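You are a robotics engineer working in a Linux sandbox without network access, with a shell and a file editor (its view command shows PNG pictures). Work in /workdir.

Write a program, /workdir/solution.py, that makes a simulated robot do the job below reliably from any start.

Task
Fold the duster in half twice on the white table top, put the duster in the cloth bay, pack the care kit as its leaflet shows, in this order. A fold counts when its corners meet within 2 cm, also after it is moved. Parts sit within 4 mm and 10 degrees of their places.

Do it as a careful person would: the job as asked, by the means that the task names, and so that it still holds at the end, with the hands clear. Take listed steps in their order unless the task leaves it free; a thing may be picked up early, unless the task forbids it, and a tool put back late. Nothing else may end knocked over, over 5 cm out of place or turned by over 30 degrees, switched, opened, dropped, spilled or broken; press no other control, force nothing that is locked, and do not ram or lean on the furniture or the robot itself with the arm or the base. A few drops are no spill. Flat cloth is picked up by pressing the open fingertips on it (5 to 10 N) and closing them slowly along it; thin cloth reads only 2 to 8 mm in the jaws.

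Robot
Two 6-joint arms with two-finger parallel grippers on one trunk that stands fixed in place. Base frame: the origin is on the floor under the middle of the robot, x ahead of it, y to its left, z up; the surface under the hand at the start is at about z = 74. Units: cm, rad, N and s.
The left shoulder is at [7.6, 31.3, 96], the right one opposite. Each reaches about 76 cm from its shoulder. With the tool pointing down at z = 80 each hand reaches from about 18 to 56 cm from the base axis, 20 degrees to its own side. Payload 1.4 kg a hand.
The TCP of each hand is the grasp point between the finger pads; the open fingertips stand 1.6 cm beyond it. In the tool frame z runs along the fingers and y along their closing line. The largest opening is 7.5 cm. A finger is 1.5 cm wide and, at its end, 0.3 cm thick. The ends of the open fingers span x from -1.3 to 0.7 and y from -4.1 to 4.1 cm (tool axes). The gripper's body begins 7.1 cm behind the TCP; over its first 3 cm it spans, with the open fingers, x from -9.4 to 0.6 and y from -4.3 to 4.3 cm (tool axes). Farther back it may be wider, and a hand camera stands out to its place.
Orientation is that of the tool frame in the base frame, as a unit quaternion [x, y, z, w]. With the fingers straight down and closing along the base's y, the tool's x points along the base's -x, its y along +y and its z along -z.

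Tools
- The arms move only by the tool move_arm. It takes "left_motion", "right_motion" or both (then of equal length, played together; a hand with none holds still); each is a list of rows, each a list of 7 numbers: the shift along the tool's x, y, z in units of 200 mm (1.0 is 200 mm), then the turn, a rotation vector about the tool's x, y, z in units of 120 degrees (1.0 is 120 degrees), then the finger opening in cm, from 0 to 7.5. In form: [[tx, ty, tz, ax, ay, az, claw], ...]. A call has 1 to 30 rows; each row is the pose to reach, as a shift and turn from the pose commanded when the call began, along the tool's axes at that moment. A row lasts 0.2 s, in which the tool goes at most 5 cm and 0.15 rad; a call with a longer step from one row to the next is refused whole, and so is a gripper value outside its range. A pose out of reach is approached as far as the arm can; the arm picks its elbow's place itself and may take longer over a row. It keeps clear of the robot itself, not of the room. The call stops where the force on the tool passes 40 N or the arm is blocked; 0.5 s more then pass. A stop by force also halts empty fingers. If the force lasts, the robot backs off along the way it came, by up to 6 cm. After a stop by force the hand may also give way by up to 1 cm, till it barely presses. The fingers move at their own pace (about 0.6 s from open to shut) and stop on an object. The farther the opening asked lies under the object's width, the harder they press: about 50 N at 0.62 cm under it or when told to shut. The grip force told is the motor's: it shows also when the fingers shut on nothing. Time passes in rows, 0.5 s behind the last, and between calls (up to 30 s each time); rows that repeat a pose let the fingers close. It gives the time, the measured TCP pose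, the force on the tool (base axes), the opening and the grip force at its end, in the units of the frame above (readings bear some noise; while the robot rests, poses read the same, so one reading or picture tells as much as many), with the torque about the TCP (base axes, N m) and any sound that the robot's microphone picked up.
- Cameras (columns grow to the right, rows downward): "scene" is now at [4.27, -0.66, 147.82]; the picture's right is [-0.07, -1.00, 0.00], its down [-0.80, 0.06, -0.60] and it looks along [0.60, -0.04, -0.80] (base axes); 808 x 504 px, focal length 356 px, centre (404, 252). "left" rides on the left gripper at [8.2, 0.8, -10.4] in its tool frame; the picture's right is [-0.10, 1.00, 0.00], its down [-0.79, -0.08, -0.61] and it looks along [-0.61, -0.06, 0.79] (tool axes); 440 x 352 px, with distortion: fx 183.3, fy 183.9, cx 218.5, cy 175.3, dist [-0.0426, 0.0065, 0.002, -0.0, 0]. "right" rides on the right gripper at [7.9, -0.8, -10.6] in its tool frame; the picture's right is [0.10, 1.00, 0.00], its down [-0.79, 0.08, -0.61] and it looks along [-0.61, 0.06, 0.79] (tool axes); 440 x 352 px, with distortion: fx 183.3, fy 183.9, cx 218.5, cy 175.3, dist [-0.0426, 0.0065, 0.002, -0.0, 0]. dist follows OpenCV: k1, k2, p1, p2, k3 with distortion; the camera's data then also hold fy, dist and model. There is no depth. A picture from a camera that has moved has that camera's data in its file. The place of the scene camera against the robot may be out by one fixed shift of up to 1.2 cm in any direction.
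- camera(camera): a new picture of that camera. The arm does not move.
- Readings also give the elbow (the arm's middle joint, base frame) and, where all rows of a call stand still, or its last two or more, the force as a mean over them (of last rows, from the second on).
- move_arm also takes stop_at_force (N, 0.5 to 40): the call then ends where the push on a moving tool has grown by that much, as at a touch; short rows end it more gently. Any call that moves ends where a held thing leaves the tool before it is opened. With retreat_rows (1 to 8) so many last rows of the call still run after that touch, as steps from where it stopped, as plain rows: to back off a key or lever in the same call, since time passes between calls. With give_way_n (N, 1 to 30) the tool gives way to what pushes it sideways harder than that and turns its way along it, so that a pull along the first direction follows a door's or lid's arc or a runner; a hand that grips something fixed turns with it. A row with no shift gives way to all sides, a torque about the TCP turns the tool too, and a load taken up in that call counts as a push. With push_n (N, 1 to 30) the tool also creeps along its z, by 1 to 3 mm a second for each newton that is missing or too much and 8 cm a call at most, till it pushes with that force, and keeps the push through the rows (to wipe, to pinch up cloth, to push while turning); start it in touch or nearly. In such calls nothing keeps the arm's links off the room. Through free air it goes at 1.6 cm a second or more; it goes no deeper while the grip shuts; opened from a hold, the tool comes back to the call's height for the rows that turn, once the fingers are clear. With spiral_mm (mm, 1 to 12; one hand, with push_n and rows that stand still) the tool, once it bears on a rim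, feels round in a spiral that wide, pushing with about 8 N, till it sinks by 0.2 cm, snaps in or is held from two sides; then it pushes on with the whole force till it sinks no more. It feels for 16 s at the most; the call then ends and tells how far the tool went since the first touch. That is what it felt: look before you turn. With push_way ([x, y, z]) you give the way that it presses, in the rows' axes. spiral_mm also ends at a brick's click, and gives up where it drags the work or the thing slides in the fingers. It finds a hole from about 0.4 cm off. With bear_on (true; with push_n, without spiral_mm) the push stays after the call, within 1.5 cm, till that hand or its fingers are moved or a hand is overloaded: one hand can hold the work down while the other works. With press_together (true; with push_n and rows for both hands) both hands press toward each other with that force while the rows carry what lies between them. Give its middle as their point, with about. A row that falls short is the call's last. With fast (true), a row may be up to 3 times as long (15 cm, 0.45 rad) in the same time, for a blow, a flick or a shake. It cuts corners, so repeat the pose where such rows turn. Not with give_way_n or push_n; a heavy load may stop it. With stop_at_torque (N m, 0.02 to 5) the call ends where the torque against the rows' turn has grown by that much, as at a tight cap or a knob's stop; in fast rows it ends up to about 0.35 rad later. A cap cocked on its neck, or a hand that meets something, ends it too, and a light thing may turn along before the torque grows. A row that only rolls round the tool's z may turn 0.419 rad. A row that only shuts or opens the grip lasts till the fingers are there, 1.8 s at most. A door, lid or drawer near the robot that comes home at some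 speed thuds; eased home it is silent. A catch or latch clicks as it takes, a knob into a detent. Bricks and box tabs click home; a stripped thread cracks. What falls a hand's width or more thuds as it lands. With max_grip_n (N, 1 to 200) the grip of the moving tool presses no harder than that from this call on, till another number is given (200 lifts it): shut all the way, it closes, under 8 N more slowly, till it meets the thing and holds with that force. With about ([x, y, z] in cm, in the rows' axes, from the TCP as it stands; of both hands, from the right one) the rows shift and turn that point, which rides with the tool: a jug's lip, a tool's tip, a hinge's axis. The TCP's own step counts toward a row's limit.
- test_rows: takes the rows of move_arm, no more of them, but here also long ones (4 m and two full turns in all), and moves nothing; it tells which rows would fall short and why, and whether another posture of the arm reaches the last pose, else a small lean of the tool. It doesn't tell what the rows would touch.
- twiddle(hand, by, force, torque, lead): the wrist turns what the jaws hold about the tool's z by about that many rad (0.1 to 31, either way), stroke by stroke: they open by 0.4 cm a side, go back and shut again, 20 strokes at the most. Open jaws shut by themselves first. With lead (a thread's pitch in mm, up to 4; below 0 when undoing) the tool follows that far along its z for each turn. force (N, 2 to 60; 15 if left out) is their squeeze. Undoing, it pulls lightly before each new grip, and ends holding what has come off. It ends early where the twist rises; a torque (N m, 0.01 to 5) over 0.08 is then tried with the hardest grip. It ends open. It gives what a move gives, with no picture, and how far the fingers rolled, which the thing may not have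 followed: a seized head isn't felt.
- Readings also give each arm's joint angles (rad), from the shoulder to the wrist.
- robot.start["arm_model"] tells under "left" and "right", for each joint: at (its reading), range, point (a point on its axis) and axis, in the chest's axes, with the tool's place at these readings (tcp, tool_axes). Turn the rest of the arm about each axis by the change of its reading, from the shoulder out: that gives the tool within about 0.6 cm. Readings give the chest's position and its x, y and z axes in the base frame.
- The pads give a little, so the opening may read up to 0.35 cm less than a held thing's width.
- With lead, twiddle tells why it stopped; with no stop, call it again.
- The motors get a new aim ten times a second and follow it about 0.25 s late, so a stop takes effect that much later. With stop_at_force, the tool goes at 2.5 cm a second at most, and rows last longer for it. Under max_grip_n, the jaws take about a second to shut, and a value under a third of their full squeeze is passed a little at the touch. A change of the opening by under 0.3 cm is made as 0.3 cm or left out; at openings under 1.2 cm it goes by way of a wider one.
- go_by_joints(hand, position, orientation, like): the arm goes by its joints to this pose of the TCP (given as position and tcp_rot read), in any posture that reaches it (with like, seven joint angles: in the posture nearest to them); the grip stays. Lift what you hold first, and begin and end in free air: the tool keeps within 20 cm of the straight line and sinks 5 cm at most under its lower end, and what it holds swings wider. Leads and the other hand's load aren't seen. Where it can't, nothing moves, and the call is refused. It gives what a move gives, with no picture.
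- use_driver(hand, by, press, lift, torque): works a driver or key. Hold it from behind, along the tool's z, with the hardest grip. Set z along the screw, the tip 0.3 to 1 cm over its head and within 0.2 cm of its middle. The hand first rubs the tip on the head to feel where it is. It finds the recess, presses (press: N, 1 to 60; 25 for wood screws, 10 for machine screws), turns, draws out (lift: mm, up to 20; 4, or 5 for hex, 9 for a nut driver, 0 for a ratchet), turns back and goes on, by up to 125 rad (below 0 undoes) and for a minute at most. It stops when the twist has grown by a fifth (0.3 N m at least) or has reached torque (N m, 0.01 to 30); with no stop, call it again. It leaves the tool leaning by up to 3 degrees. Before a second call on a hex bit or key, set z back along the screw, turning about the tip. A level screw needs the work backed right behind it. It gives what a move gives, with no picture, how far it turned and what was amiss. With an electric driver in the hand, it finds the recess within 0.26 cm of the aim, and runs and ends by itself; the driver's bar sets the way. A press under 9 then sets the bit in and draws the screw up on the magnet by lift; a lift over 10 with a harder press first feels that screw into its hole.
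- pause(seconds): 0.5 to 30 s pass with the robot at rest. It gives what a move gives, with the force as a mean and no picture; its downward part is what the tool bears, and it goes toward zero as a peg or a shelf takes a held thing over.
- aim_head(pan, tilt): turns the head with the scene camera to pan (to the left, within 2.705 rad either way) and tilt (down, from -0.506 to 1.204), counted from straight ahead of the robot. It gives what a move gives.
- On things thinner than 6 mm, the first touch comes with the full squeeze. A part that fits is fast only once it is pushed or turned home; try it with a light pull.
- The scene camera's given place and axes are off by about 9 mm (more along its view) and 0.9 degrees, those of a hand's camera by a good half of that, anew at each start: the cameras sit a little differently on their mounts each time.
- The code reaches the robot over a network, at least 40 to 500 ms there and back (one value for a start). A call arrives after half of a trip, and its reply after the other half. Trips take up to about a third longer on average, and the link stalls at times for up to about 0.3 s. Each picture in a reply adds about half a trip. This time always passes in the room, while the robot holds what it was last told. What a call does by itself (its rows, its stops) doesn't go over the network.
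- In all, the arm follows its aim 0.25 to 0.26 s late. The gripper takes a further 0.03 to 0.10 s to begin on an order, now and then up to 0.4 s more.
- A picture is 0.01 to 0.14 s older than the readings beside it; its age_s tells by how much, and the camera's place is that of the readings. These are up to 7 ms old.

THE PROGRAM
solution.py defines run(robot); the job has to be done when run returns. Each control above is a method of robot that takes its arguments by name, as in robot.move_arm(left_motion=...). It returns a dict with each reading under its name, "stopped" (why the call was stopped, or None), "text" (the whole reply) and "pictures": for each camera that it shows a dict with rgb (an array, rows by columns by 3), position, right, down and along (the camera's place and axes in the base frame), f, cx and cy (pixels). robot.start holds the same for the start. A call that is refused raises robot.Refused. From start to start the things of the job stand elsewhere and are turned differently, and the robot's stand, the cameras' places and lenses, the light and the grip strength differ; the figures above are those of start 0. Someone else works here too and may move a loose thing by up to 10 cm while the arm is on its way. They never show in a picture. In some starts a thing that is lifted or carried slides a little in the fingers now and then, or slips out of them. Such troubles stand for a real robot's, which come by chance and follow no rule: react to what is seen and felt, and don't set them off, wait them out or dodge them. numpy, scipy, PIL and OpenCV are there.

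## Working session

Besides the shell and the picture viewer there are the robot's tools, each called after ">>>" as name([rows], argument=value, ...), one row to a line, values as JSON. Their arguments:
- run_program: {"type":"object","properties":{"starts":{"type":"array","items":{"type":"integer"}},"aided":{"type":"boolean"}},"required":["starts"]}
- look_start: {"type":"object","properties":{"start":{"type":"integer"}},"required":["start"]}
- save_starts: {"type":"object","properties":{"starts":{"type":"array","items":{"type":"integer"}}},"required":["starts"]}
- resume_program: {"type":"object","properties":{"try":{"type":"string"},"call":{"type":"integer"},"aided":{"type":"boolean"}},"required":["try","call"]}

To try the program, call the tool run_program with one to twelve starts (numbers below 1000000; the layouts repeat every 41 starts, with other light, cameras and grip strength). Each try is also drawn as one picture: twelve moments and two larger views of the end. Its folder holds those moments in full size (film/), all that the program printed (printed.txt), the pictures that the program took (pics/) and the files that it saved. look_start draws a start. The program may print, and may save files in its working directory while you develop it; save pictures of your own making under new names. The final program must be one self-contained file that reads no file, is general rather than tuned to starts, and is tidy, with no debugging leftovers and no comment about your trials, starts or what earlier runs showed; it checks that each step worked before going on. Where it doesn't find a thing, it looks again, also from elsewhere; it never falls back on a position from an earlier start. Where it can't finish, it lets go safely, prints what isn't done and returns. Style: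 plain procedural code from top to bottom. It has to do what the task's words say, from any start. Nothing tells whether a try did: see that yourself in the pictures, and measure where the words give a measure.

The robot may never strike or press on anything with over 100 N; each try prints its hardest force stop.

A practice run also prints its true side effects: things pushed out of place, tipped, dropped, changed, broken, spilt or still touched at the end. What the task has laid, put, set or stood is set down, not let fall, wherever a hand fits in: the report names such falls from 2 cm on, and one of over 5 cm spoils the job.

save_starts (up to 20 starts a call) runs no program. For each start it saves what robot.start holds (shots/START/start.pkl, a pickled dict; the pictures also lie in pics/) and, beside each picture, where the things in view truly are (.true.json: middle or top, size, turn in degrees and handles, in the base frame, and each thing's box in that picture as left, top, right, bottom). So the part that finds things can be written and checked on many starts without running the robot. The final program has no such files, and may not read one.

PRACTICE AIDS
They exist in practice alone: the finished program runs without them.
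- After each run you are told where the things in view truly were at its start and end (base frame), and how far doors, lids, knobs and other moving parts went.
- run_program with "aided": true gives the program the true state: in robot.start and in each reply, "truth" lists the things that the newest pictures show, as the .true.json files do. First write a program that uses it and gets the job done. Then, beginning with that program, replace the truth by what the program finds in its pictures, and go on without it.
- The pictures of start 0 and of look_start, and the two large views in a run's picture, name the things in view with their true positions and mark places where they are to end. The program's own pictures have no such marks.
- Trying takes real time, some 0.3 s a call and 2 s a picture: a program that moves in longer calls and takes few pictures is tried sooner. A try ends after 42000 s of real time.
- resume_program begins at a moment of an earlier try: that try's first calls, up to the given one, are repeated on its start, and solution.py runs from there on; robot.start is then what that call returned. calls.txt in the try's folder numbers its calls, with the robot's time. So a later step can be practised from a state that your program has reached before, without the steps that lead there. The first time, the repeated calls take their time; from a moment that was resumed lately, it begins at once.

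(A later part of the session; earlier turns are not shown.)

```bash
cd /workdir/dev; sed -n 520,900p e_cloth.py
```

```text
def end_hold(hand, end, other):
    """The plan for pinching a point that sticks out, facing the other hand's point."""
    along = other - end["tip"]
    inward = unit(end["inward"] + 0.3 * unit(along))
    return hold_at(hand, end["tip"] + OFF_TIP * inward, [angle_of(inward + weight * unit(along)) for weight in (0.5, 2, 9)],
                   pitch_for(norm(along) - 4))


def by_ends(outline, left, right):
    """Takes two points that stick out and lays the duster out between them."""
    holds = {"left": end_hold("left", left, right["tip"]), "right": end_hold("right", right, left["tip"])}
    if not fit_together(holds):
        return False
    top("ends", pts=[hold["spot"] for hold in holds.values()], outline=outline); print("ENDS")  # DEV
    take_up(holds)
    lay_out(max(norm(between_hands()) - 1, 15.0))
    let_go(*SIDE)
    return True


def by_point(outline, edge, inward):
    """One hand takes the top layer near the border and draws the duster across the zone. The other one takes the
    corner that trails, and both lay it out."""
    for hand in sorted(SIDE, key=lambda hand: norm(edge - BASE[hand][:2]) + 15 * SIDE[hand] * inward[1]):
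        hold = hold_at(hand, edge + 4.2 * inward, angle_of(inward) + np.array([0, 0.5, -0.5, math.pi, 1, -1]), 0.1, 4.6)
        if hold:
            break
    else:
        return False
    top("trail", pts=[hold["spot"]], outline=outline); print("TRAIL")  # DEV
    take_up({hand: hold})
    carry_cloth({hand: trailing_way(hand)}, 3.5)
    other, held = other_hand(hand), tip_of(hand)[:2]
    tail = max(corners_of(see_cloth("tail")), key=lambda end: norm(end["tip"] - held), default=None)
    hold = tail and norm(tail["tip"] - held) > 18 and end_hold(other, tail, held)
    if hold and gap(hand) < 0.45:
        take_up({other: hold})
        lay_out(max(norm(between_hands()) - 1, 15.0))
        let_go(*SIDE)
    else:
        let_go(hand)
        S["trailing"] = tail["tip"] if tail else S["zone"]
    return True


def ways_to_spread(outline):
    """What the duster might be taken by: (merit, the step, its arguments)."""
    corners, middle, is_open, found = corners_of(outline), outline.mean(0), openness(outline) > 0.33, []
    for first in corners:
        from_tail, flaw = norm(first["tip"] - S["trailing"]), min(first["flaw"], 1.5)
        found.append((8 + 25 * (not is_open) + 0.5 * norm(first["tip"] - middle) - 0.2 * from_tail - 2 * flaw, by_point,
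                      (first["tip"], unit(first["inward"] + unit(middle - first["tip"])))))
        for way in (1, -1):
            rough = line_of(leg_of(outline, first, way, 1, 21))[2]
            if flaw < 1 and rough < 0.55 and is_open:
                found.append((39 - 8 * flaw - 0.3 * from_tail - 10 * rough, by_corner, (first, way)))
        for second in corners:
            between, along = first["tip"] - second["tip"], (second["index"] - first["index"]) % len(outline) * SPACING
            length, flaws = norm(between), (flaw, min(second["flaw"], 1.5))
            if unit(between)[1] > 0.5 and length > 17:
                found.append((min(length, 28) - 4 * sum(flaws) - 0.3 * (first["tip"] + second["tip"] - 2 * middle)[0],
                              by_ends, (first, second)))
                if max(flaws) < 1.1 and 24.5 < length < CLOTH + 1.4 and 21 < along < length + 1.5 and openness(outline) > 0.45:
                    merit = 65 if length > CLOTH - 1.2 else 40
                    found.append((merit - sum(flaws), by_edge, ({"left": first, "right": second},)))
    for k in range(0, len(outline), 16):
        found.append((0.0, by_point, (outline[k - 4], left_of(unit(outline[k] - outline[k - 8])))))
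    return found


def spread_more(outline, chance):
    """Makes the most promising step towards a duster that hangs by one hem; chance varies the choice."""
    def rank(way):
        return chance * S["dice"].normal() - way[0] + 15 * (way[1] is not by_corner and way[1].__name__ == S["last step"])

    for _, step, arguments in sorted(ways_to_spread(outline), key=rank):
        if step(outline, *arguments):
            S["last step"] = step.__name__
            return
    raise Failed("the duster lies out of reach")


# ---------------------------------------------------------------- folding

# How far short of the far end, and how high, the hands pass as they lay half of the duster down and turn back over it.
FOLDING = [(1, HANGS - 0.9), (5, 23), (10.5, 20), (15, 17.3), (18.3, 14.5), (16, 11), (13, 9.2), (9.5, 6.3, 0.3 * TRAIL)]


def end_corners(end, outward, width):
    """By hand, the corners of an end of this width as they should be."""
    along = left_of(outward) * np.sign(outward[0])
    return {hand: {"tip": end + side * width / 2 * along, "inward": unit(-outward - side * along), "legs": 7.0}
            for hand, side in SIDE.items()}


def slip_off(way, reach=5.0):
    """Lets go of what was laid down going this way: the upper fingers open, then the lower ones slide out."""
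    start, frames = {hand: S["aim"][hand] for hand in SIDE}, []
    steps = [(opening, 0, 0) for opening in (0.7, 1.4, 2.0, 2.0)] + [(2.0, ahead, 0) for ahead in np.arange(0.7, reach, 0.7)]
    for opening, ahead, up in steps + [(2.0, reach + 0.3, 1.0), (2.0, reach + 0.3, 3.5)]:
        frames.append({})
        for hand, (p, R) in start.items():
            tip = placed(TIP, (p, R)) + R[:, 1] * np.sign(R[:2, 1] @ -way) * opening / 2 + at(way * ahead, up)
            frames[-1][hand] = (*holding(hand, tip[:2], tip[2] - S["felt table"][hand], R), opening)
    play(frames)


def lay_on(far, span, height, held, inset=None):
    """Lays the end that the hands hold, this far from its edge, on the far corners. With an inset the left hand comes
    down that far from its corner; else the hands share what is left of the span."""
    ahead = -left_of(unit(far["left"]["tip"] - far["right"]["tip"]))
    for stations in ([(held + 3.0, height + 2.0, TRAIL)] * 2, [(held + 0.8, height + 0.5, TRAIL)] + [(held, height, TRAIL)] * 2):
        ends = {hand: corner["tip"] + (S["aim"][hand][0] - S["pose"][hand][0])[:2] * [0, 1] for hand, corner in far.items()}
        end = (ends["left"] + ends["right"]) / 2 if inset is None else ends["left"] - left_of(ahead) * (span / 2 + inset)
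        carry_cloth(facing(end, ahead, span, stations), 1.2)
        if len(stations) == 2:
            far = {hand: corner_in(look(hand), dict(corner, legs=4.75), 1.5, CLOTH_Z + 0.2) or corner for hand, corner in far.items()}
    for hand in SIDE: keep(look(hand), "down"); print("DOWN", hand, "tip-far", (tip_of(hand)[:2] - far[hand]["tip"]) @ np.array([ahead, left_of(ahead)]).T, tr() and [(np.array(c) + at(gauge(), 0) - tip_of(hand)).round(1).tolist() for c in tr()[0] if norm(c - tip_of(hand)) < 7])  # DEV
    slip_off(ahead)
    return far, ahead


def pat(corners):
    """A pinch leaves a corner curled. The shut fingertips brush these corners outwards and hold them flat."""
    def poses(inside, height):
        return {hand: holding(hand, corner["tip"] + inside * corner["inward"], levels[hand] + height, tool(-0.5 * SIDE[hand]))
                for hand, corner in corners.items()}

    def run_through(stations, step):
        play(rows_through([{hand: (*pose, 0.0) for hand, pose in poses(*station).items()} for station in stations], step))

    levels = {hand: level_at(corner["tip"]) for hand, corner in corners.items()}
    S["grip"].update({hand: 0.0 for hand in corners})
    travel({hand: [pose] for hand, pose in poses(5.5, 4.0).items()})
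    run_through([(5.5, 1.2)] + [(5.5, -0.4)] * 3, 1.0)
    levels = {hand: tip_of(hand)[2] - S["felt table"][hand] for hand in corners}
    print("   pat levels", levels, [S["last"][hand + "_ft_force"] for hand in corners])  # DEV
    run_through([(5.5, 0.9), (5.5, 0.7), (0.8, 0.6)], 0.7)
    patted("swept", corners)  # DEV
    run_through([(0.8, 1.5), (2.5, 4.0)], 1.5)
    corners = {hand: corner_in(look(hand), corner, 3.0, CLOTH_Z + level_at(corner["tip"])) or corner for hand, corner in corners.items()}
    run_through([(1.3, 2.5)] + [(0.8, -0.6)] * 15, 1.0)
    patted("held", corners)  # DEV
    run_through([(0.8, 1.0), (1.5, 4.0)], 1.5)
    patted("free", corners)  # DEV


def first_fold(span):
    """With a hem in the hands: hangs the duster, lays its lower half down towards the robot and the hem on its far
    end. Tells whether that end came to lie flat; if not, the hands still hold the duster."""
    end = np.array([max(43.0, S["zone"][0] + 14.5), max(0.5, S["zone"][1])])
    carry_cloth(abreast(hanging_stations(end[0] + 8 - S["zone"][0]), span))
    carry_cloth(facing(end, heading(0), span, [(-8, HANGS + 2)] + [(-8, HANGS + 0.8)] * 4 + FOLDING), 1.5)
    far = {hand: corner_in(look(hand), corner, 4.0) for hand, corner in end_corners(end, heading(0), CLOTH).items()}
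    between = all(far.values()) and far["left"]["tip"] - far["right"]["tip"]
    print("FAR", between, norm(between), tr())  # DEV
    if abs(norm(between) - CLOTH - 0.15) > 1.2:
        return False
    far, ahead = lay_on(far, span, 1.1, HELD)
    S["folds"] = 1
    for hand in SIDE: keep(look(hand), "laid" + hand)  # DEV
    print("LAID", strip_err(ahead))  # DEV
    pat(far)
    S["askew"] = not layers_meet(far)
    return True


def unfold(outline):
    """Takes the top layer of a first fold that has gone wrong and lays the duster out again."""
    middle, angle, length, width = rectangle_of(outline)
    ahead = heading(angle + math.pi / 2)
    holds = {hand: corner_hold(hand, corner, -SIDE[hand], pitch_for(length - 5), 2.5, 6.6, -2.0)
             for hand, corner in end_corners(middle + ahead * width / 2, ahead, length).items()}
    print("UNFOLD")  # DEV
    if fit_together(holds):
        take_up(holds)
        lay_out(norm(between_hands()), HANGS - 2.2)
        smooth_far_hem()


def turn_strip(outline):
    """Presses both hands on the duster that is folded once and turns it on the table till it points ahead."""
    middle, first, _, _ = rectangle_of(outline)
    goal, frames = np.array([max(46.0, S["zone"][0] + 17), S["zone"][1] + 1]), []
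    for share in [0] * 5 + list(np.linspace(0, 1, 20)) + [1] * 2:
        angle, centre = first * (1 - share), middle + share * (goal - middle)
        frames.append({hand: holding(hand, centre - side * 9 * heading(angle), 0.5, rot([-0.3 * side * math.cos(angle), 0, 0])
                                     @ tool(angle + 0.455 - 0.925 * side)) for hand, side in SIDE.items()})
    S["grip"].update({hand: 0.0 for hand in SIDE})
    approach({hand: raised(pose, 4.0) for hand, pose in frames[0].items()})
    if play(rows_through([{hand: (*raised(pose, up), 0.0) for hand, pose in frames[0].items()} for up in (1.5, 0.3, 0.3)], 2.0)):
        press([{hand: (p - at(give_of(hand, (p, R)), 0) * min(k / 4, 1), R, 0.0) for hand, (p, R) in frame.items()}
               for k, frame in enumerate(frames)], 4)
    travel({hand: [(S["aim"][hand][0] + [0, side, 3.0], S["aim"][hand][1])] for hand, side in SIDE.items()}, 2.0)


def take_both_layers(corners, ahead):
    """Takes the near end of the strip. A scoop would leave the lower of the two loose corners lying. So the right hand
    takes the crease and stands the end up against the left hand's inner finger; then the outer finger slides under it."""
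    def fenced(opening, lean, height):
        R = rot(at(-lean * along, 0)) @ hold["pose"][1]
        half = R[:, 1] * np.sign(R[:2, 1] @ ahead) * opening / 2
        return {"left": (at(fence + behind - half[:2], S["felt table"]["left"] + height + half[2]) - R @ TIP, R, float(opening))}

    along, wide, behind = left_of(ahead), 5.8, 0.0
    drawn = dict(corners["left"], tip=corners["left"]["tip"] - ahead - along, inward=heading(angle_of(ahead) - 0.7), legs=4.75)
    holds = {"left": corner_hold("left", drawn, 1, 0.6, 1.8, 4.2, wide - 4.2),
             "right": corner_hold("right", corners["right"], -1, 0.38, 1.2, DEEP)}
    if not all(holds.values()):
        raise LostHold
    S["grip"]["left"] = wide
    take_up({"right": holds["right"]}, layers=2)
    approach({"left": hovering(holds["left"])})
    hold = aimed("left", holds["left"], 2)
    if hold is None:
        raise LostHold
    fence = hold["spot"] + hold["still"] * wide / 2
    play(rows_through([fenced(wide, 0.03, height) for height in (3.6, 1.3, 1.1)], 3.0))
    behind = np.clip(S["aim"]["left"][0] - S["pose"]["left"][0], -0.8, 0.8)[:2]
    play([fenced(wide, 0.03, 0.65)] * 2)
    tent("crease", ahead)  # DEV
    carry_cloth({"right": [holding("right", fence + 5.5 * ahead - 7.0 * along, 5.5,
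                                   rot(at(0.6 * along, 0.2)) @ tool(angle_of(along), 0.45), ahead)]}, 1.0)
    tent("raised", ahead)  # DEV
    if not any(play([fenced(opening, np.interp(opening, [2.6, 4.0, wide], [0.55, 0.26, 0.03]), np.interp(opening, [0, 2], [1.0, 0.62]))
                     for opening in [*np.arange(gap("left"), 0.5, -0.25), 0, 0, 0]]) for _ in range(3)):
        raise LostHold
    tent("shut", ahead)  # DEV
    return fence


def second_fold(outline):
    """Folds the strip into a square: takes its near end, draws the strip into reach, and lays that end on the far one."""
    middle, angle, length, width = rectangle_of(outline)
    set_layers(heading(angle))  # DEV
    ahead = heading(angle)
    pin = take_both_layers(end_corners(middle - ahead * length / 2, -ahead, width), ahead)
    span = width - 2.3
    here, end = pin - left_of(ahead) * span / 2, np.array([max(43.0, S["zone"][0] + 14.5), S["zone"][1]])
    carry_cloth(facing(here, ahead, span, [(-2, 7)]), 1.5)
    tent("up", ahead)  # DEV
    carry_cloth(facing(here, ahead, span, [(-3, 13)]), 2.0)
    carry_cloth(facing(end, heading(0), span, [(7, 21)] + FOLDING[:1]), 1.5)
    sample_view(look("scene"), "hang2", ahead)  # DEV
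    carry_cloth(facing(end, heading(0), span, FOLDING[1:]), 1.5)
    far = {hand: corner_in(look(hand), corner, 4.5, CLOTH_Z + 0.45 - 0.25 * SIDE[hand])
           for hand, corner in end_corners(end, heading(0), width).items()}
    print("far", layers(heading(0)))  # DEV
    if not all(far.values()):
        raise LostHold
    far, ahead = lay_on(far, span, 1.3, 3.4, 0.5)
    S["folds"], S["open corner"] = 2, angle_of(ahead) + math.pi / 4
    keep(look("left"), "released"); print("RELEASED", layers(ahead))  # DEV
    withdraw(["right"])
    pat({"left": far["left"]})
    print("PATTED", layers(ahead))  # DEV


# ---------------------------------------------------------------- putting the duster in the bay

def diagonal_of(outline):
    """The middle of the folded duster, and the way from there to its open corner."""
    middle, angle, length, width = rectangle_of(outline)
    S["open corner"] += wrap(angle + math.pi / 4 - S["open corner"], math.pi / 2)
    out = heading(S["open corner"])
    return middle, out * (width + length) / math.sqrt(8)


def stow(outline):
    """Scoops up the corner where both creases meet, which holds all layers alike, and tows the duster into the bay."""
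    middle, diagonal = diagonal_of(outline)
    inward, depth = unit(diagonal), 5.0
    hold = hold_at("right", middle - diagonal + inward * (depth - OUTSIDE) / 2,
                   angle_of(inward) - math.pi / 2 + np.array([0, 0.2, -0.2, 0.4]), 0.1, depth + OUTSIDE,
                   {"tip": middle - diagonal, "inward": inward})
    if hold is None:
        raise LostHold
    pose = take_up({"right": hold}, 8, 4)["right"]["pose"]
    watch("right", "got"); print("GOT", layers(heading(S["open corner"] - math.pi / 4)))  # DEV
    here, bay = tip_of("right")[:2], placed(np.array([BAY_X, 0, 0]), S["caddy"])[:2]
    way = heading(angle_of(S["caddy"][1][:, 0]) - 0.87)
    swing = wrap(angle_of(way) - angle_of(-diagonal))
    approach = np.maximum(bay - 25 * way, [28, -math.inf])
    stations = [(here - 2 * unit(diagonal), 3, 0), (0.6 * here + 0.4 * approach, 3, 0.6), (approach, 3.5, 1)]
    stations += [(bay + way * gone, height, 1) for gone, height in ((-19, 6), (-14, 7), (-9, 6.5), (-1.5, 5.2))]
    carry_cloth({"right": [holding("right", spot, height, rot([0, 0, swing * share]) @ pose[1])
                           for spot, height, share in stations]}, 1.5)
    watch("right", "wall"); print("WALL", layers(heading(angle_of(-way) - math.pi / 4)))  # DEV
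    carry_cloth({"right": [holding("right", bay + way * gone, height, rot([0, 0, swing]) @ pose[1])
                           for gone, height in ((2, 3.2), (5.5, 1.6))]}, 1.2)
    R = S["aim"]["right"][1]
    play([{"right": (*holding("right", bay + way * (5.5 + opening / 2), 1.6, R), opening)} for opening in (0.6, 1.2, 1.8, 2.4, 3.0, 3.0)])
    travel({"right": [(S["aim"]["right"][0] - R[:, 2] * 5, R), raised(S["aim"]["right"], 8.0)]}, 2.0)
    S["folds"], S["open corner"] = 3, angle_of(-way)


def corner_views(corners):
    """Close pictures of these corners, from outside and from so low down that the edges of the layers show."""
    poses = {}
    for hand, corner in corners.items():
        spot = corner["tip"] + 6.5 * corner["inward"]
        yaw = bearing(hand, spot) + np.clip(wrap(angle_of(corner["inward"]) - bearing(hand, spot)), -1.7, 1.7)
        poses[hand] = holding(hand, spot, 2.4 + 8 * level_at(spot), tool(yaw, 0.62 - 0.5 * level_at(spot)))
        S["grip"][hand] = OPEN
    if all(norm(pose[0] - S["aim"][hand][0]) < 12 for hand, pose in poses.items()):
        travel({hand: [raised(pose, 1.5), pose, pose] for hand, pose in poses.items()})
    else:
        approach(poses)
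    return {hand: look(hand) for hand in corners}


def layers_meet(corners):
    return True


def open_corner(outline):
    middle, diagonal = diagonal_of(outline)
    return {"tip": middle + diagonal, "inward": -unit(diagonal)}


def is_strip(outline):
    _, _, length, width = rectangle_of(outline)
    print("is_strip", width, length, area_of(outline) / (width * length))  # DEV
    return 13.9 < width < 15.7 and 28 < length < 31.5 and area_of(outline) > 0.9 * width * length


def is_square(outline):
    _, _, length, width = rectangle_of(outline)
    print("is_square", width, length, area_of(outline) / (width * length))  # DEV
    return 13.5 < width and length < 16.3 and area_of(outline) > 0.84 * width * length


def is_in_bay(outline):
    return np.abs(in_caddy_frame(outline) - [BAY_X, 0]).max() < BAY_HALF + 0.6


# ---------------------------------------------------------------- the cloth's place

def choose_zone():
    """The middle of the near end of the patch of table on which the duster is spread."""
    x, y = S["table"]
    S["zone"] = np.array([max(25.0, x - 33), max(y + 1.5, -1.5)])
    S["felt table"] = {hand: TABLE_Z for hand in SIDE}


def in_zone(spots, extra=0.0):
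    x, y = (spots - S["zone"]).T
    return (x < 40 + extra) & (y < 26 + extra)


def note_duster(outline):
    (x, y), sizes, angle = cv2.minAreaRect(np.float32(outline))
    S["duster"] = ((np.array([x, y, TABLE_Z]), rot([0, 0, math.radians(angle)])), np.append(sizes, 4.4) / 2, False)


def clear_zone():
    """Stands the parts that are in the duster's way farther to the left."""
    for _ in range(16):
        check_parts()
        extra = {name: 5.0 if name == "bottle" else PARTS[name]["size"][0] / 2 - 1 for name in S["parts"]}
        names = [name for name, pose in S["parts"].items() if in_zone(pose[0][:2], extra[name])]
        names.sort(key=lambda name: (name != "bottle", norm(S["parts"][name][0][:2] - BASE["left"][:2])))
        if not any(shift_part("left", name, S["zone"] + [8, 40], lambda spots: ~in_zone(spots, extra[name] + 1.5))
                   for name in names):
            print("zone left with", names)  # DEV
            break
        park("left")
```

```bash
cd /workdir/dev; cat a_core.py
```

```text
"""Folds the duster twice, puts it in the cloth bay and packs the care kit."""
import math
import re

import cv2
import numpy as np
from scipy.optimize import linear_sum_assignment
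from scipy.spatial import cKDTree
from scipy.spatial.transform import Rotation

# Lengths are in cm and angles in rad. Poses are (position, axes) in the base frame, corrected by the calibration.
TABLE_Z = 74.0
OPEN = 7.5
UP = np.array([0.0, 0.0, 1.0])
SIDE = {"left": 1.0, "right": -1.0}
TIP = np.array([0.0, 0.0, 1.6])
FINGERS_DOWN = np.diag([-1.0, 1.0, -1.0])

# The arms' build: a yaw joint on a column, three pitch joints, a side joint and a roll joint.
# The columns stand on a plate, given by its front left top corner.
BASE = {"left": np.array([6.0, 30.0, 96.0]), "right": np.array([6.0, -30.0, 96.0])}
PLATE = np.array([16.3, 46.0, 86.0])
WRIST_IN_TOOL = np.array([-4.4, 0.0, -16.64])
UPPER, FORE, WRIST_LINK, SHOULDER_OUT, FORE_BEND = 26.4, 25.22, 7.39, 2.0, 0.2404
LOW = np.array([-2.58, -1.53, 0.55, -1.535, -1.535, -2.059])
HIGH = np.array([2.58, 2.05, 3.054, 1.535, 1.535, 2.059])

S = {}


class Failed(Exception):
    """A step could not be done."""


# ---------------------------------------------------------------- geometry

def rot(v):
    return cv2.Rodrigues(np.array(v, float))[0]


def rotvec(m):
    return Rotation.from_matrix(m).as_rotvec()


def norm(v):
    return float(np.linalg.norm(v))


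def unit(v):
    v = np.asarray(v, float)
    return v / (np.linalg.norm(v, axis=-1, keepdims=True) + 1e-12)


def wrap(angle, period=2 * math.pi):
    return (angle + period / 2) % period - period / 2


def at(xy, z):
    return np.array([xy[0], xy[1], z], float)


def heading(angle):
    return np.array([math.cos(angle), math.sin(angle)])


def angle_of(v):
    return math.atan2(v[1], v[0])


def left_of(v):
    return np.array([-v[1], v[0]])


def chain(a, b):
    return a[0] + a[1] @ b[0], a[1] @ b[1]


def inverse(a):
    return -a[1].T @ a[0], a[1].T


def raised(pose, height):
    return pose[0] + UP * height, pose[1]


def turned(pose, angle):
    return pose[0], pose[1] @ rot([0, 0, angle])


def nudged(pose, change):
    return pose[0] + change[:3], rot(change[3:6]) @ pose[1]


def robust_fit(errors, x, spread, scales):
    """Finds the x near zero (within about spread) that makes most of the errors small; scales narrow down."""
    x, spread = np.array(x, float), np.asarray(spread, float)
    for scale in scales:
        error = errors(x)
        slope = np.stack([(errors(x + 1e-5 * step) - error) / 1e-5 for step in np.eye(len(x))], 1)
        change = np.zeros(len(x))
        for _ in range(6):
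            weighted = slope.T / (scale ** 2 + (error + slope @ change) ** 2)
            change = -np.linalg.solve(weighted @ slope + np.diag(spread ** -2), weighted @ error + x / spread ** 2)
        x += change
    return x


# ---------------------------------------------------------------- the arms' kinematics

def tool(yaw=0.0, pitch=0.0, roll=0.0):
    """Fingers down, then leaning towards the heading yaw by pitch; they close across that heading."""
    return rot([0, 0, yaw]) @ rot([0, -pitch, 0]) @ rot([roll, 0, 0]) @ FINGERS_DOWN


def bearing(hand, p):
    return angle_of(np.asarray(p, float)[:2] - BASE[hand][:2])


def wrist_axes(angles):
    return rot([0, angles[0] - math.pi, 0]) @ rot([angles[1], 0, 0]) @ FINGERS_DOWN @ rot([0, 0, angles[2]])


def wrist_angles(hand, p, R):
    local = rot([0, 0, -bearing(hand, p + R @ WRIST_IN_TOOL)]) @ R
    z = local[:, 2]
    link = unit([z[0], 0, z[2]])
    x = np.array([link[2], 0, -link[0]])
    return np.array([math.atan2(link[0], link[2]) % (2 * math.pi), math.asin(np.clip(z[1], -1, 1)),
                     math.atan2(np.cross(x, local[:, 0]) @ z, x @ local[:, 0])])


def wrist_pose(hand, p, angles):
    local = wrist_axes(angles)
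    across = -(local @ WRIST_IN_TOOL)[1] / max(norm((p - BASE[hand])[:2]), 1e-6)
    return rot([0, 0, bearing(hand, p) - math.asin(np.clip(across, -1, 1))]) @ local


def joints_for(hand, p, R):
    w = p + R @ WRIST_IN_TOOL - BASE[hand]
    aim, side, roll = wrist_angles(hand, p, R)
    out = norm(w[:2]) - WRIST_LINK * math.sin(aim) - SHOULDER_OUT
    high = w[2] - WRIST_LINK * math.cos(aim)
    bend = math.acos(np.clip((out ** 2 + high ** 2 - UPPER ** 2 - FORE ** 2) / (2 * UPPER * FORE), -1, 1))
    shoulder = math.atan2(out, high) - math.atan2(FORE * math.sin(bend), UPPER + FORE * math.cos(bend))
    elbow = bend + FORE_BEND
    return np.array([angle_of(w), shoulder, elbow, wrap(aim - shoulder - elbow), side, roll])


def pose_for(hand, q):
    links = ((UPPER, q[1]), (FORE, q[1] + q[2] - FORE_BEND), (WRIST_LINK, q[1] + q[2] + q[3]))
    wrist = [SHOULDER_OUT + sum(size * math.sin(a) for size, a in links), 0,
             sum(size * math.cos(a) for size, a in links)]
    turn = rot([0, 0, q[0]])
    R = turn @ wrist_axes([q[1] + q[2] + q[3], q[4], q[5]])
    return BASE[hand] + turn @ wrist - R @ WRIST_IN_TOOL, R


def true_pose(hand, read):
    """Where the tool really is when the motors read this pose."""
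    fix = S["fix"][hand]
    return chain(chain(fix["base"], pose_for(hand, joints_for(hand, *read) + fix["joints"])), fix["tool"])


def motor_joints(hand, p, R):
    fix = S["fix"][hand]
    return joints_for(hand, *chain(chain(inverse(fix["base"]), (p, R)), inverse(fix["tool"]))) - fix["joints"]


def margin(hand, p, R, joints=slice(6)):
    """How far the nearest joint is from its limit at this pose; below zero it is out of reach."""
    q = motor_joints(hand, p, R)
    return float(np.minimum(q - LOW, HIGH - q)[joints].min())


# ---------------------------------------------------------------- moving

def note(reply):
    S["last"] = reply
    for hand in SIDE:
        S["read"][hand] = (np.array(reply[hand + "_position"], float),
                           Rotation.from_quat(reply[hand + "_tcp_rot"]).as_matrix())
        S["pose"][hand] = true_pose(hand, S["read"][hand])
    return reply


def resync(*hands):
    """Takes the pose that a hand has reached as the one commanded."""
    for hand in hands:
        S["sent"][hand], S["aim"][hand] = S["read"][hand], S["pose"][hand]


def other_hand(hand):
    return "left" if hand == "right" else "right"


def gap(hand):
    return S["last"][hand + "_finger_gap"]


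def row_of(step, opening):
    return [float(v) for v in (*step[0] / 20, *rotvec(step[1]) / math.radians(120), opening)]


def play(frames, **options):
    """Runs rows given as {hand: (position, axes, opening)}; tells whether all of them ran in full."""
    frames = rows_through(frames, 14.0 if options.get("fast") else 4.6)
    for first in range(0, len(frames), 30):
        chunk = frames[first:first + 30]
        motions, sent = {}, {}
        for hand in chunk[0]:
            motions[hand + "_motion"] = []
            for p, R, opening in (frame[hand] for frame in chunk):
                sent[hand] = pose_for(hand, motor_joints(hand, p, R))
                motions[hand + "_motion"].append(row_of(chain(inverse(S["sent"][hand]), sent[hand]), opening))
        reply = note(S["robot"].move_arm(**motions, **options))
        whole = not reply["stopped"] and "hand out of reach" not in reply["text"]
        for hand, (p, R, opening) in chunk[-1].items():
            S["grip"][hand], S["sent"][hand], S["aim"][hand] = opening, sent[hand], (p, R)
            if not whole or "push_n" in options or norm(p - S["pose"][hand][0]) > 6:
                resync(hand)
        if not whole:
            print("   PLAY", reply["stopped"], [l for l in reply["text"].split("\n") if "out of reach" in l])  # DEV
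            return False
    return True


def rows_through(frames, step=4.6):
    """Fills in rows between frames so that no hand passes the limits of a row."""
    last = {hand: S["aim"][hand] for hand in frames[0]}
    rows = []
    for frame in frames:
        turns = {hand: rotvec(last[hand][1].T @ frame[hand][1]) for hand in frame}
        count = max(1, *(math.ceil(max(norm(frame[hand][0] - last[hand][0]) / step, norm(turns[hand]) / 0.135))
                         for hand in frame))
        for share in np.arange(1, count + 1) / count:
            rows.append({hand: (last[hand][0] + (p - last[hand][0]) * share,
                                last[hand][1] @ rot(turns[hand] * share), opening)
                         for hand, (p, _, opening) in frame.items()})
        last = {hand: frame[hand][:2] for hand in frame}
    return rows


def reachable_pose(hand, p, angles):
    """The pose with these wrist angles, the fingers leaning outwards as much as the reach needs."""
    for lean in np.arange(0, 1.5, 0.015):
        R = wrist_pose(hand, p, angles - [lean, 0, 0])
        if margin(hand, p, R, slice(1, 4)) > 0.04:
            return R
    return wrist_pose(hand, p, angles)


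def frames_along(ways, step=4.0):
    """Frames that take each hand through its list of (position, axes); the hands pass their way points together."""
    last = {hand: (S["aim"][hand][0], wrist_angles(hand, *S["aim"][hand])) for hand in ways}
    frames = []
    for goals in zip(*ways.values()):
        goals = {hand: (p, wrist_angles(hand, p, R)) for hand, (p, R) in zip(ways, goals)}
        count = max(1, *(math.ceil(max(norm(p - last[hand][0]) / step, np.abs(a - last[hand][1]).max() / 0.115))
                         for hand, (p, a) in goals.items()))
        for share in np.arange(1, count + 1) / count:
            frame = {}
            for hand, (p, angles) in goals.items():
                p0, angles0 = last[hand]
                between = p0 + (p - p0) * share
                frame[hand] = (between, reachable_pose(hand, between, angles0 + (angles - angles0) * share),
                               S["grip"][hand])
            frames.append(frame)
        last = goals
    return frames


def travel(ways, step=4.0, **options):
    return play(frames_along(ways, step), **options)


def accepted(ways):
    """Asks the robot whether the hands could take their ways, from the second pose on, without meeting the robot itself."""
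    motions = {hand + "_motion": [row_of(chain(inverse(S["sent"][hand]), pose_for(hand, motor_joints(hand, *pose))),
                                         S["grip"][hand]) for pose in way] for hand, way in ways.items()}
    for rows in motions.values():
        for before, row in zip(rows, rows[1:]):
            if math.dist(before[3:6], row[3:6]) > 1.5:
                row[3:6] = (row[3:6] - 3 * unit(row[3:6])).tolist()
    short = " ".join(re.findall(r"fall short: row ([\d, ]+)", S["robot"].test_rows(**motions)["text"]))
    return all(row == "1" for row in re.findall(r"\d+", short))


def has_room(hand, pose, spare=0.7):
    """Whether the hand keeps clear of the robot's own body at this pose, with some room to spare."""
    p, R = pose
    if p[0] > 33 or p[2] > 98 and abs(p[1]) > 50:
        return True
    half_rolled = turned((p + [10, 0, 8], R), -0.6 * wrist_angles(hand, p, R)[2])
    return accepted({hand: [half_rolled, (p + [6, 0, 6], R), (p + [0, 0, 3], R), (p - [spare, 0, 0], R)]})


def with_room(hand, pose):
    """The same pose, moved as far ahead as it takes to clear the robot's own body."""
    return next(moved for moved in ((pose[0] + [ahead, 0, 0], pose[1]) for ahead in range(0, 32, 2))
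                if has_room(hand, moved))


def straight(hand, p, R=None, step=3.0, rest=0, **options):
    """Moves in a straight line without changing the lean for the sake of reach."""
    frame = {hand: (np.asarray(p, float), S["aim"][hand][1] if R is None else R, S["grip"][hand])}
    return play(rows_through([frame], step) + [frame] * rest, **options)


def set_grip(hands, openings, **options):
    return play([{hand: (*S["aim"][hand], opening) for hand in hands} for opening in openings], **options)


def park(*hands):
    """Lifts the hands and takes them to the sides, out of the scene camera's way."""
    ways = {}
    for hand in hands:
        p, R = S["aim"][hand]
        rest = (np.array([22.0, 52.0 * SIDE[hand], 100.0]), tool(0.9 * SIDE[hand], 0.1))
        if norm(p - rest[0]) > 3:
            up = with_room(hand, (at(p, max(p[2], 94.0)), R))
            ways[hand] = [up, (np.array([max(up[0][0], 30.0), up[0][1], up[0][2]]), R) if abs(p[1]) < 44 else up, rest]
    if ways and not travel(ways):
        for hand, way in ways.items():
            if not travel({hand: [(S["aim"][hand][0] + [6, 0, 3], S["aim"][hand][1]), way[-1]]}):
                regain_posture(hand, way[-1])


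def regain_posture(hand, pose):
    """Takes an arm that is stuck, as with its elbow bent the wrong way, to this pose by its joints."""
    q = motor_joints(hand, *pose)
    p, R = pose_for(hand, q)
    try:
        note(S["robot"].go_by_joints(hand=hand, position=p.tolist(), like=np.insert(q, 2, 0.0).tolist(),
                                     orientation=Rotation.from_matrix(R).as_quat().tolist()))
    except S["robot"].Refused as refusal:
        print("The arm cannot be moved by its joints:", refusal)
    resync(hand)


# ---------------------------------------------------------------- cameras

def camera_of(shot):
    axes = np.array([shot["right"], shot["down"], shot["along"]], float).T
    return {"pose": (np.array(shot["position"], float), Rotation.from_matrix(axes).as_matrix()),
            "f": np.array([shot["f"], shot.get("fy", shot["f"])], float),
            "c": np.array([shot["cx"], shot["cy"]], float),
            "dist": np.array(shot.get("dist", np.zeros(5)), float), "rgb": np.asarray(shot["rgb"], np.uint8)}


def raw_picture(name):
    reply = S["robot"].camera(camera=name)
    S["truth"] = {t["name"]: t for t in reply.get("truth", [])}  # DEV
    return dict(camera_of(reply["pictures"][name]), name=name, gap=gap(name) if name in SIDE else None)


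def calibrated(cam):
    """The same picture with the camera's true pose; of a hand's camera also with the tool's pose at that moment."""
    fix = S["fix"][cam["name"]]
    if cam["name"] == "scene":
        return dict(cam, pose=nudged(cam["pose"], fix))
    held_at = true_pose(cam["name"], chain(cam["pose"], inverse(fix["told mount"])))
    return dict(cam, pose=chain(held_at, fix["mount"]), tool=held_at)


def picture(name):
    return calibrated(raw_picture(name))


def distort(xy, k):
    x, y = xy[..., 0], xy[..., 1]
    r2 = np.minimum(x * x + y * y, 3.5)
    radial = 1 + r2 * (k[0] + r2 * (k[1] + r2 * k[4]))
    return np.stack([x * radial + 2 * k[2] * x * y + k[3] * (r2 + 2 * x * x),
                     y * radial + k[2] * (r2 + 2 * y * y) + 2 * k[3] * x * y], -1)


def project(cam, points):
    q = (np.asarray(points, float) - cam["pose"][0]) @ cam["pose"][1]
    return distort(q[..., :2] / np.maximum(q[..., 2:], 0.01), cam["dist"]) * cam["f"] + cam["c"]


def sights(cam, pixels):
    """The unit rays through these pixels in the camera's own axes."""
    seen = (np.asarray(pixels, float) - cam["c"]) / cam["f"]
    xy = seen.copy()
    for _ in range(8):
        xy += seen - distort(xy, cam["dist"])
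    return unit(np.concatenate([xy, np.ones_like(xy[..., :1])], -1))


def on_plane(cam, pixels, z):
    p, R = cam["pose"]
    rays = sights(cam, pixels) @ R.T
    return p + rays * ((z - p[2]) / np.minimum(rays[..., 2], -1e-3))[..., None]


def sample(image, pixels, outside=None):
    """The image's values at these pixels; beyond its border outside, or else the border's."""
    pixels = np.clip(pixels, -1e4, 1e4).astype(np.float32)
    flat = pixels.reshape(-1, 2)
    padded = np.zeros((-(-len(flat) // 256) * 256, 2), np.float32)
    padded[:len(flat)] = flat
    border = cv2.BORDER_REPLICATE if outside is None else cv2.BORDER_CONSTANT
    values = cv2.remap(image, padded.reshape(-1, 256, 2), None, cv2.INTER_LINEAR, borderMode=border,
                       borderValue=[outside or 0] * 4)
    return values.reshape(-1, *image.shape[2:])[:len(flat)].reshape(pixels.shape[:-1] + image.shape[2:])
```

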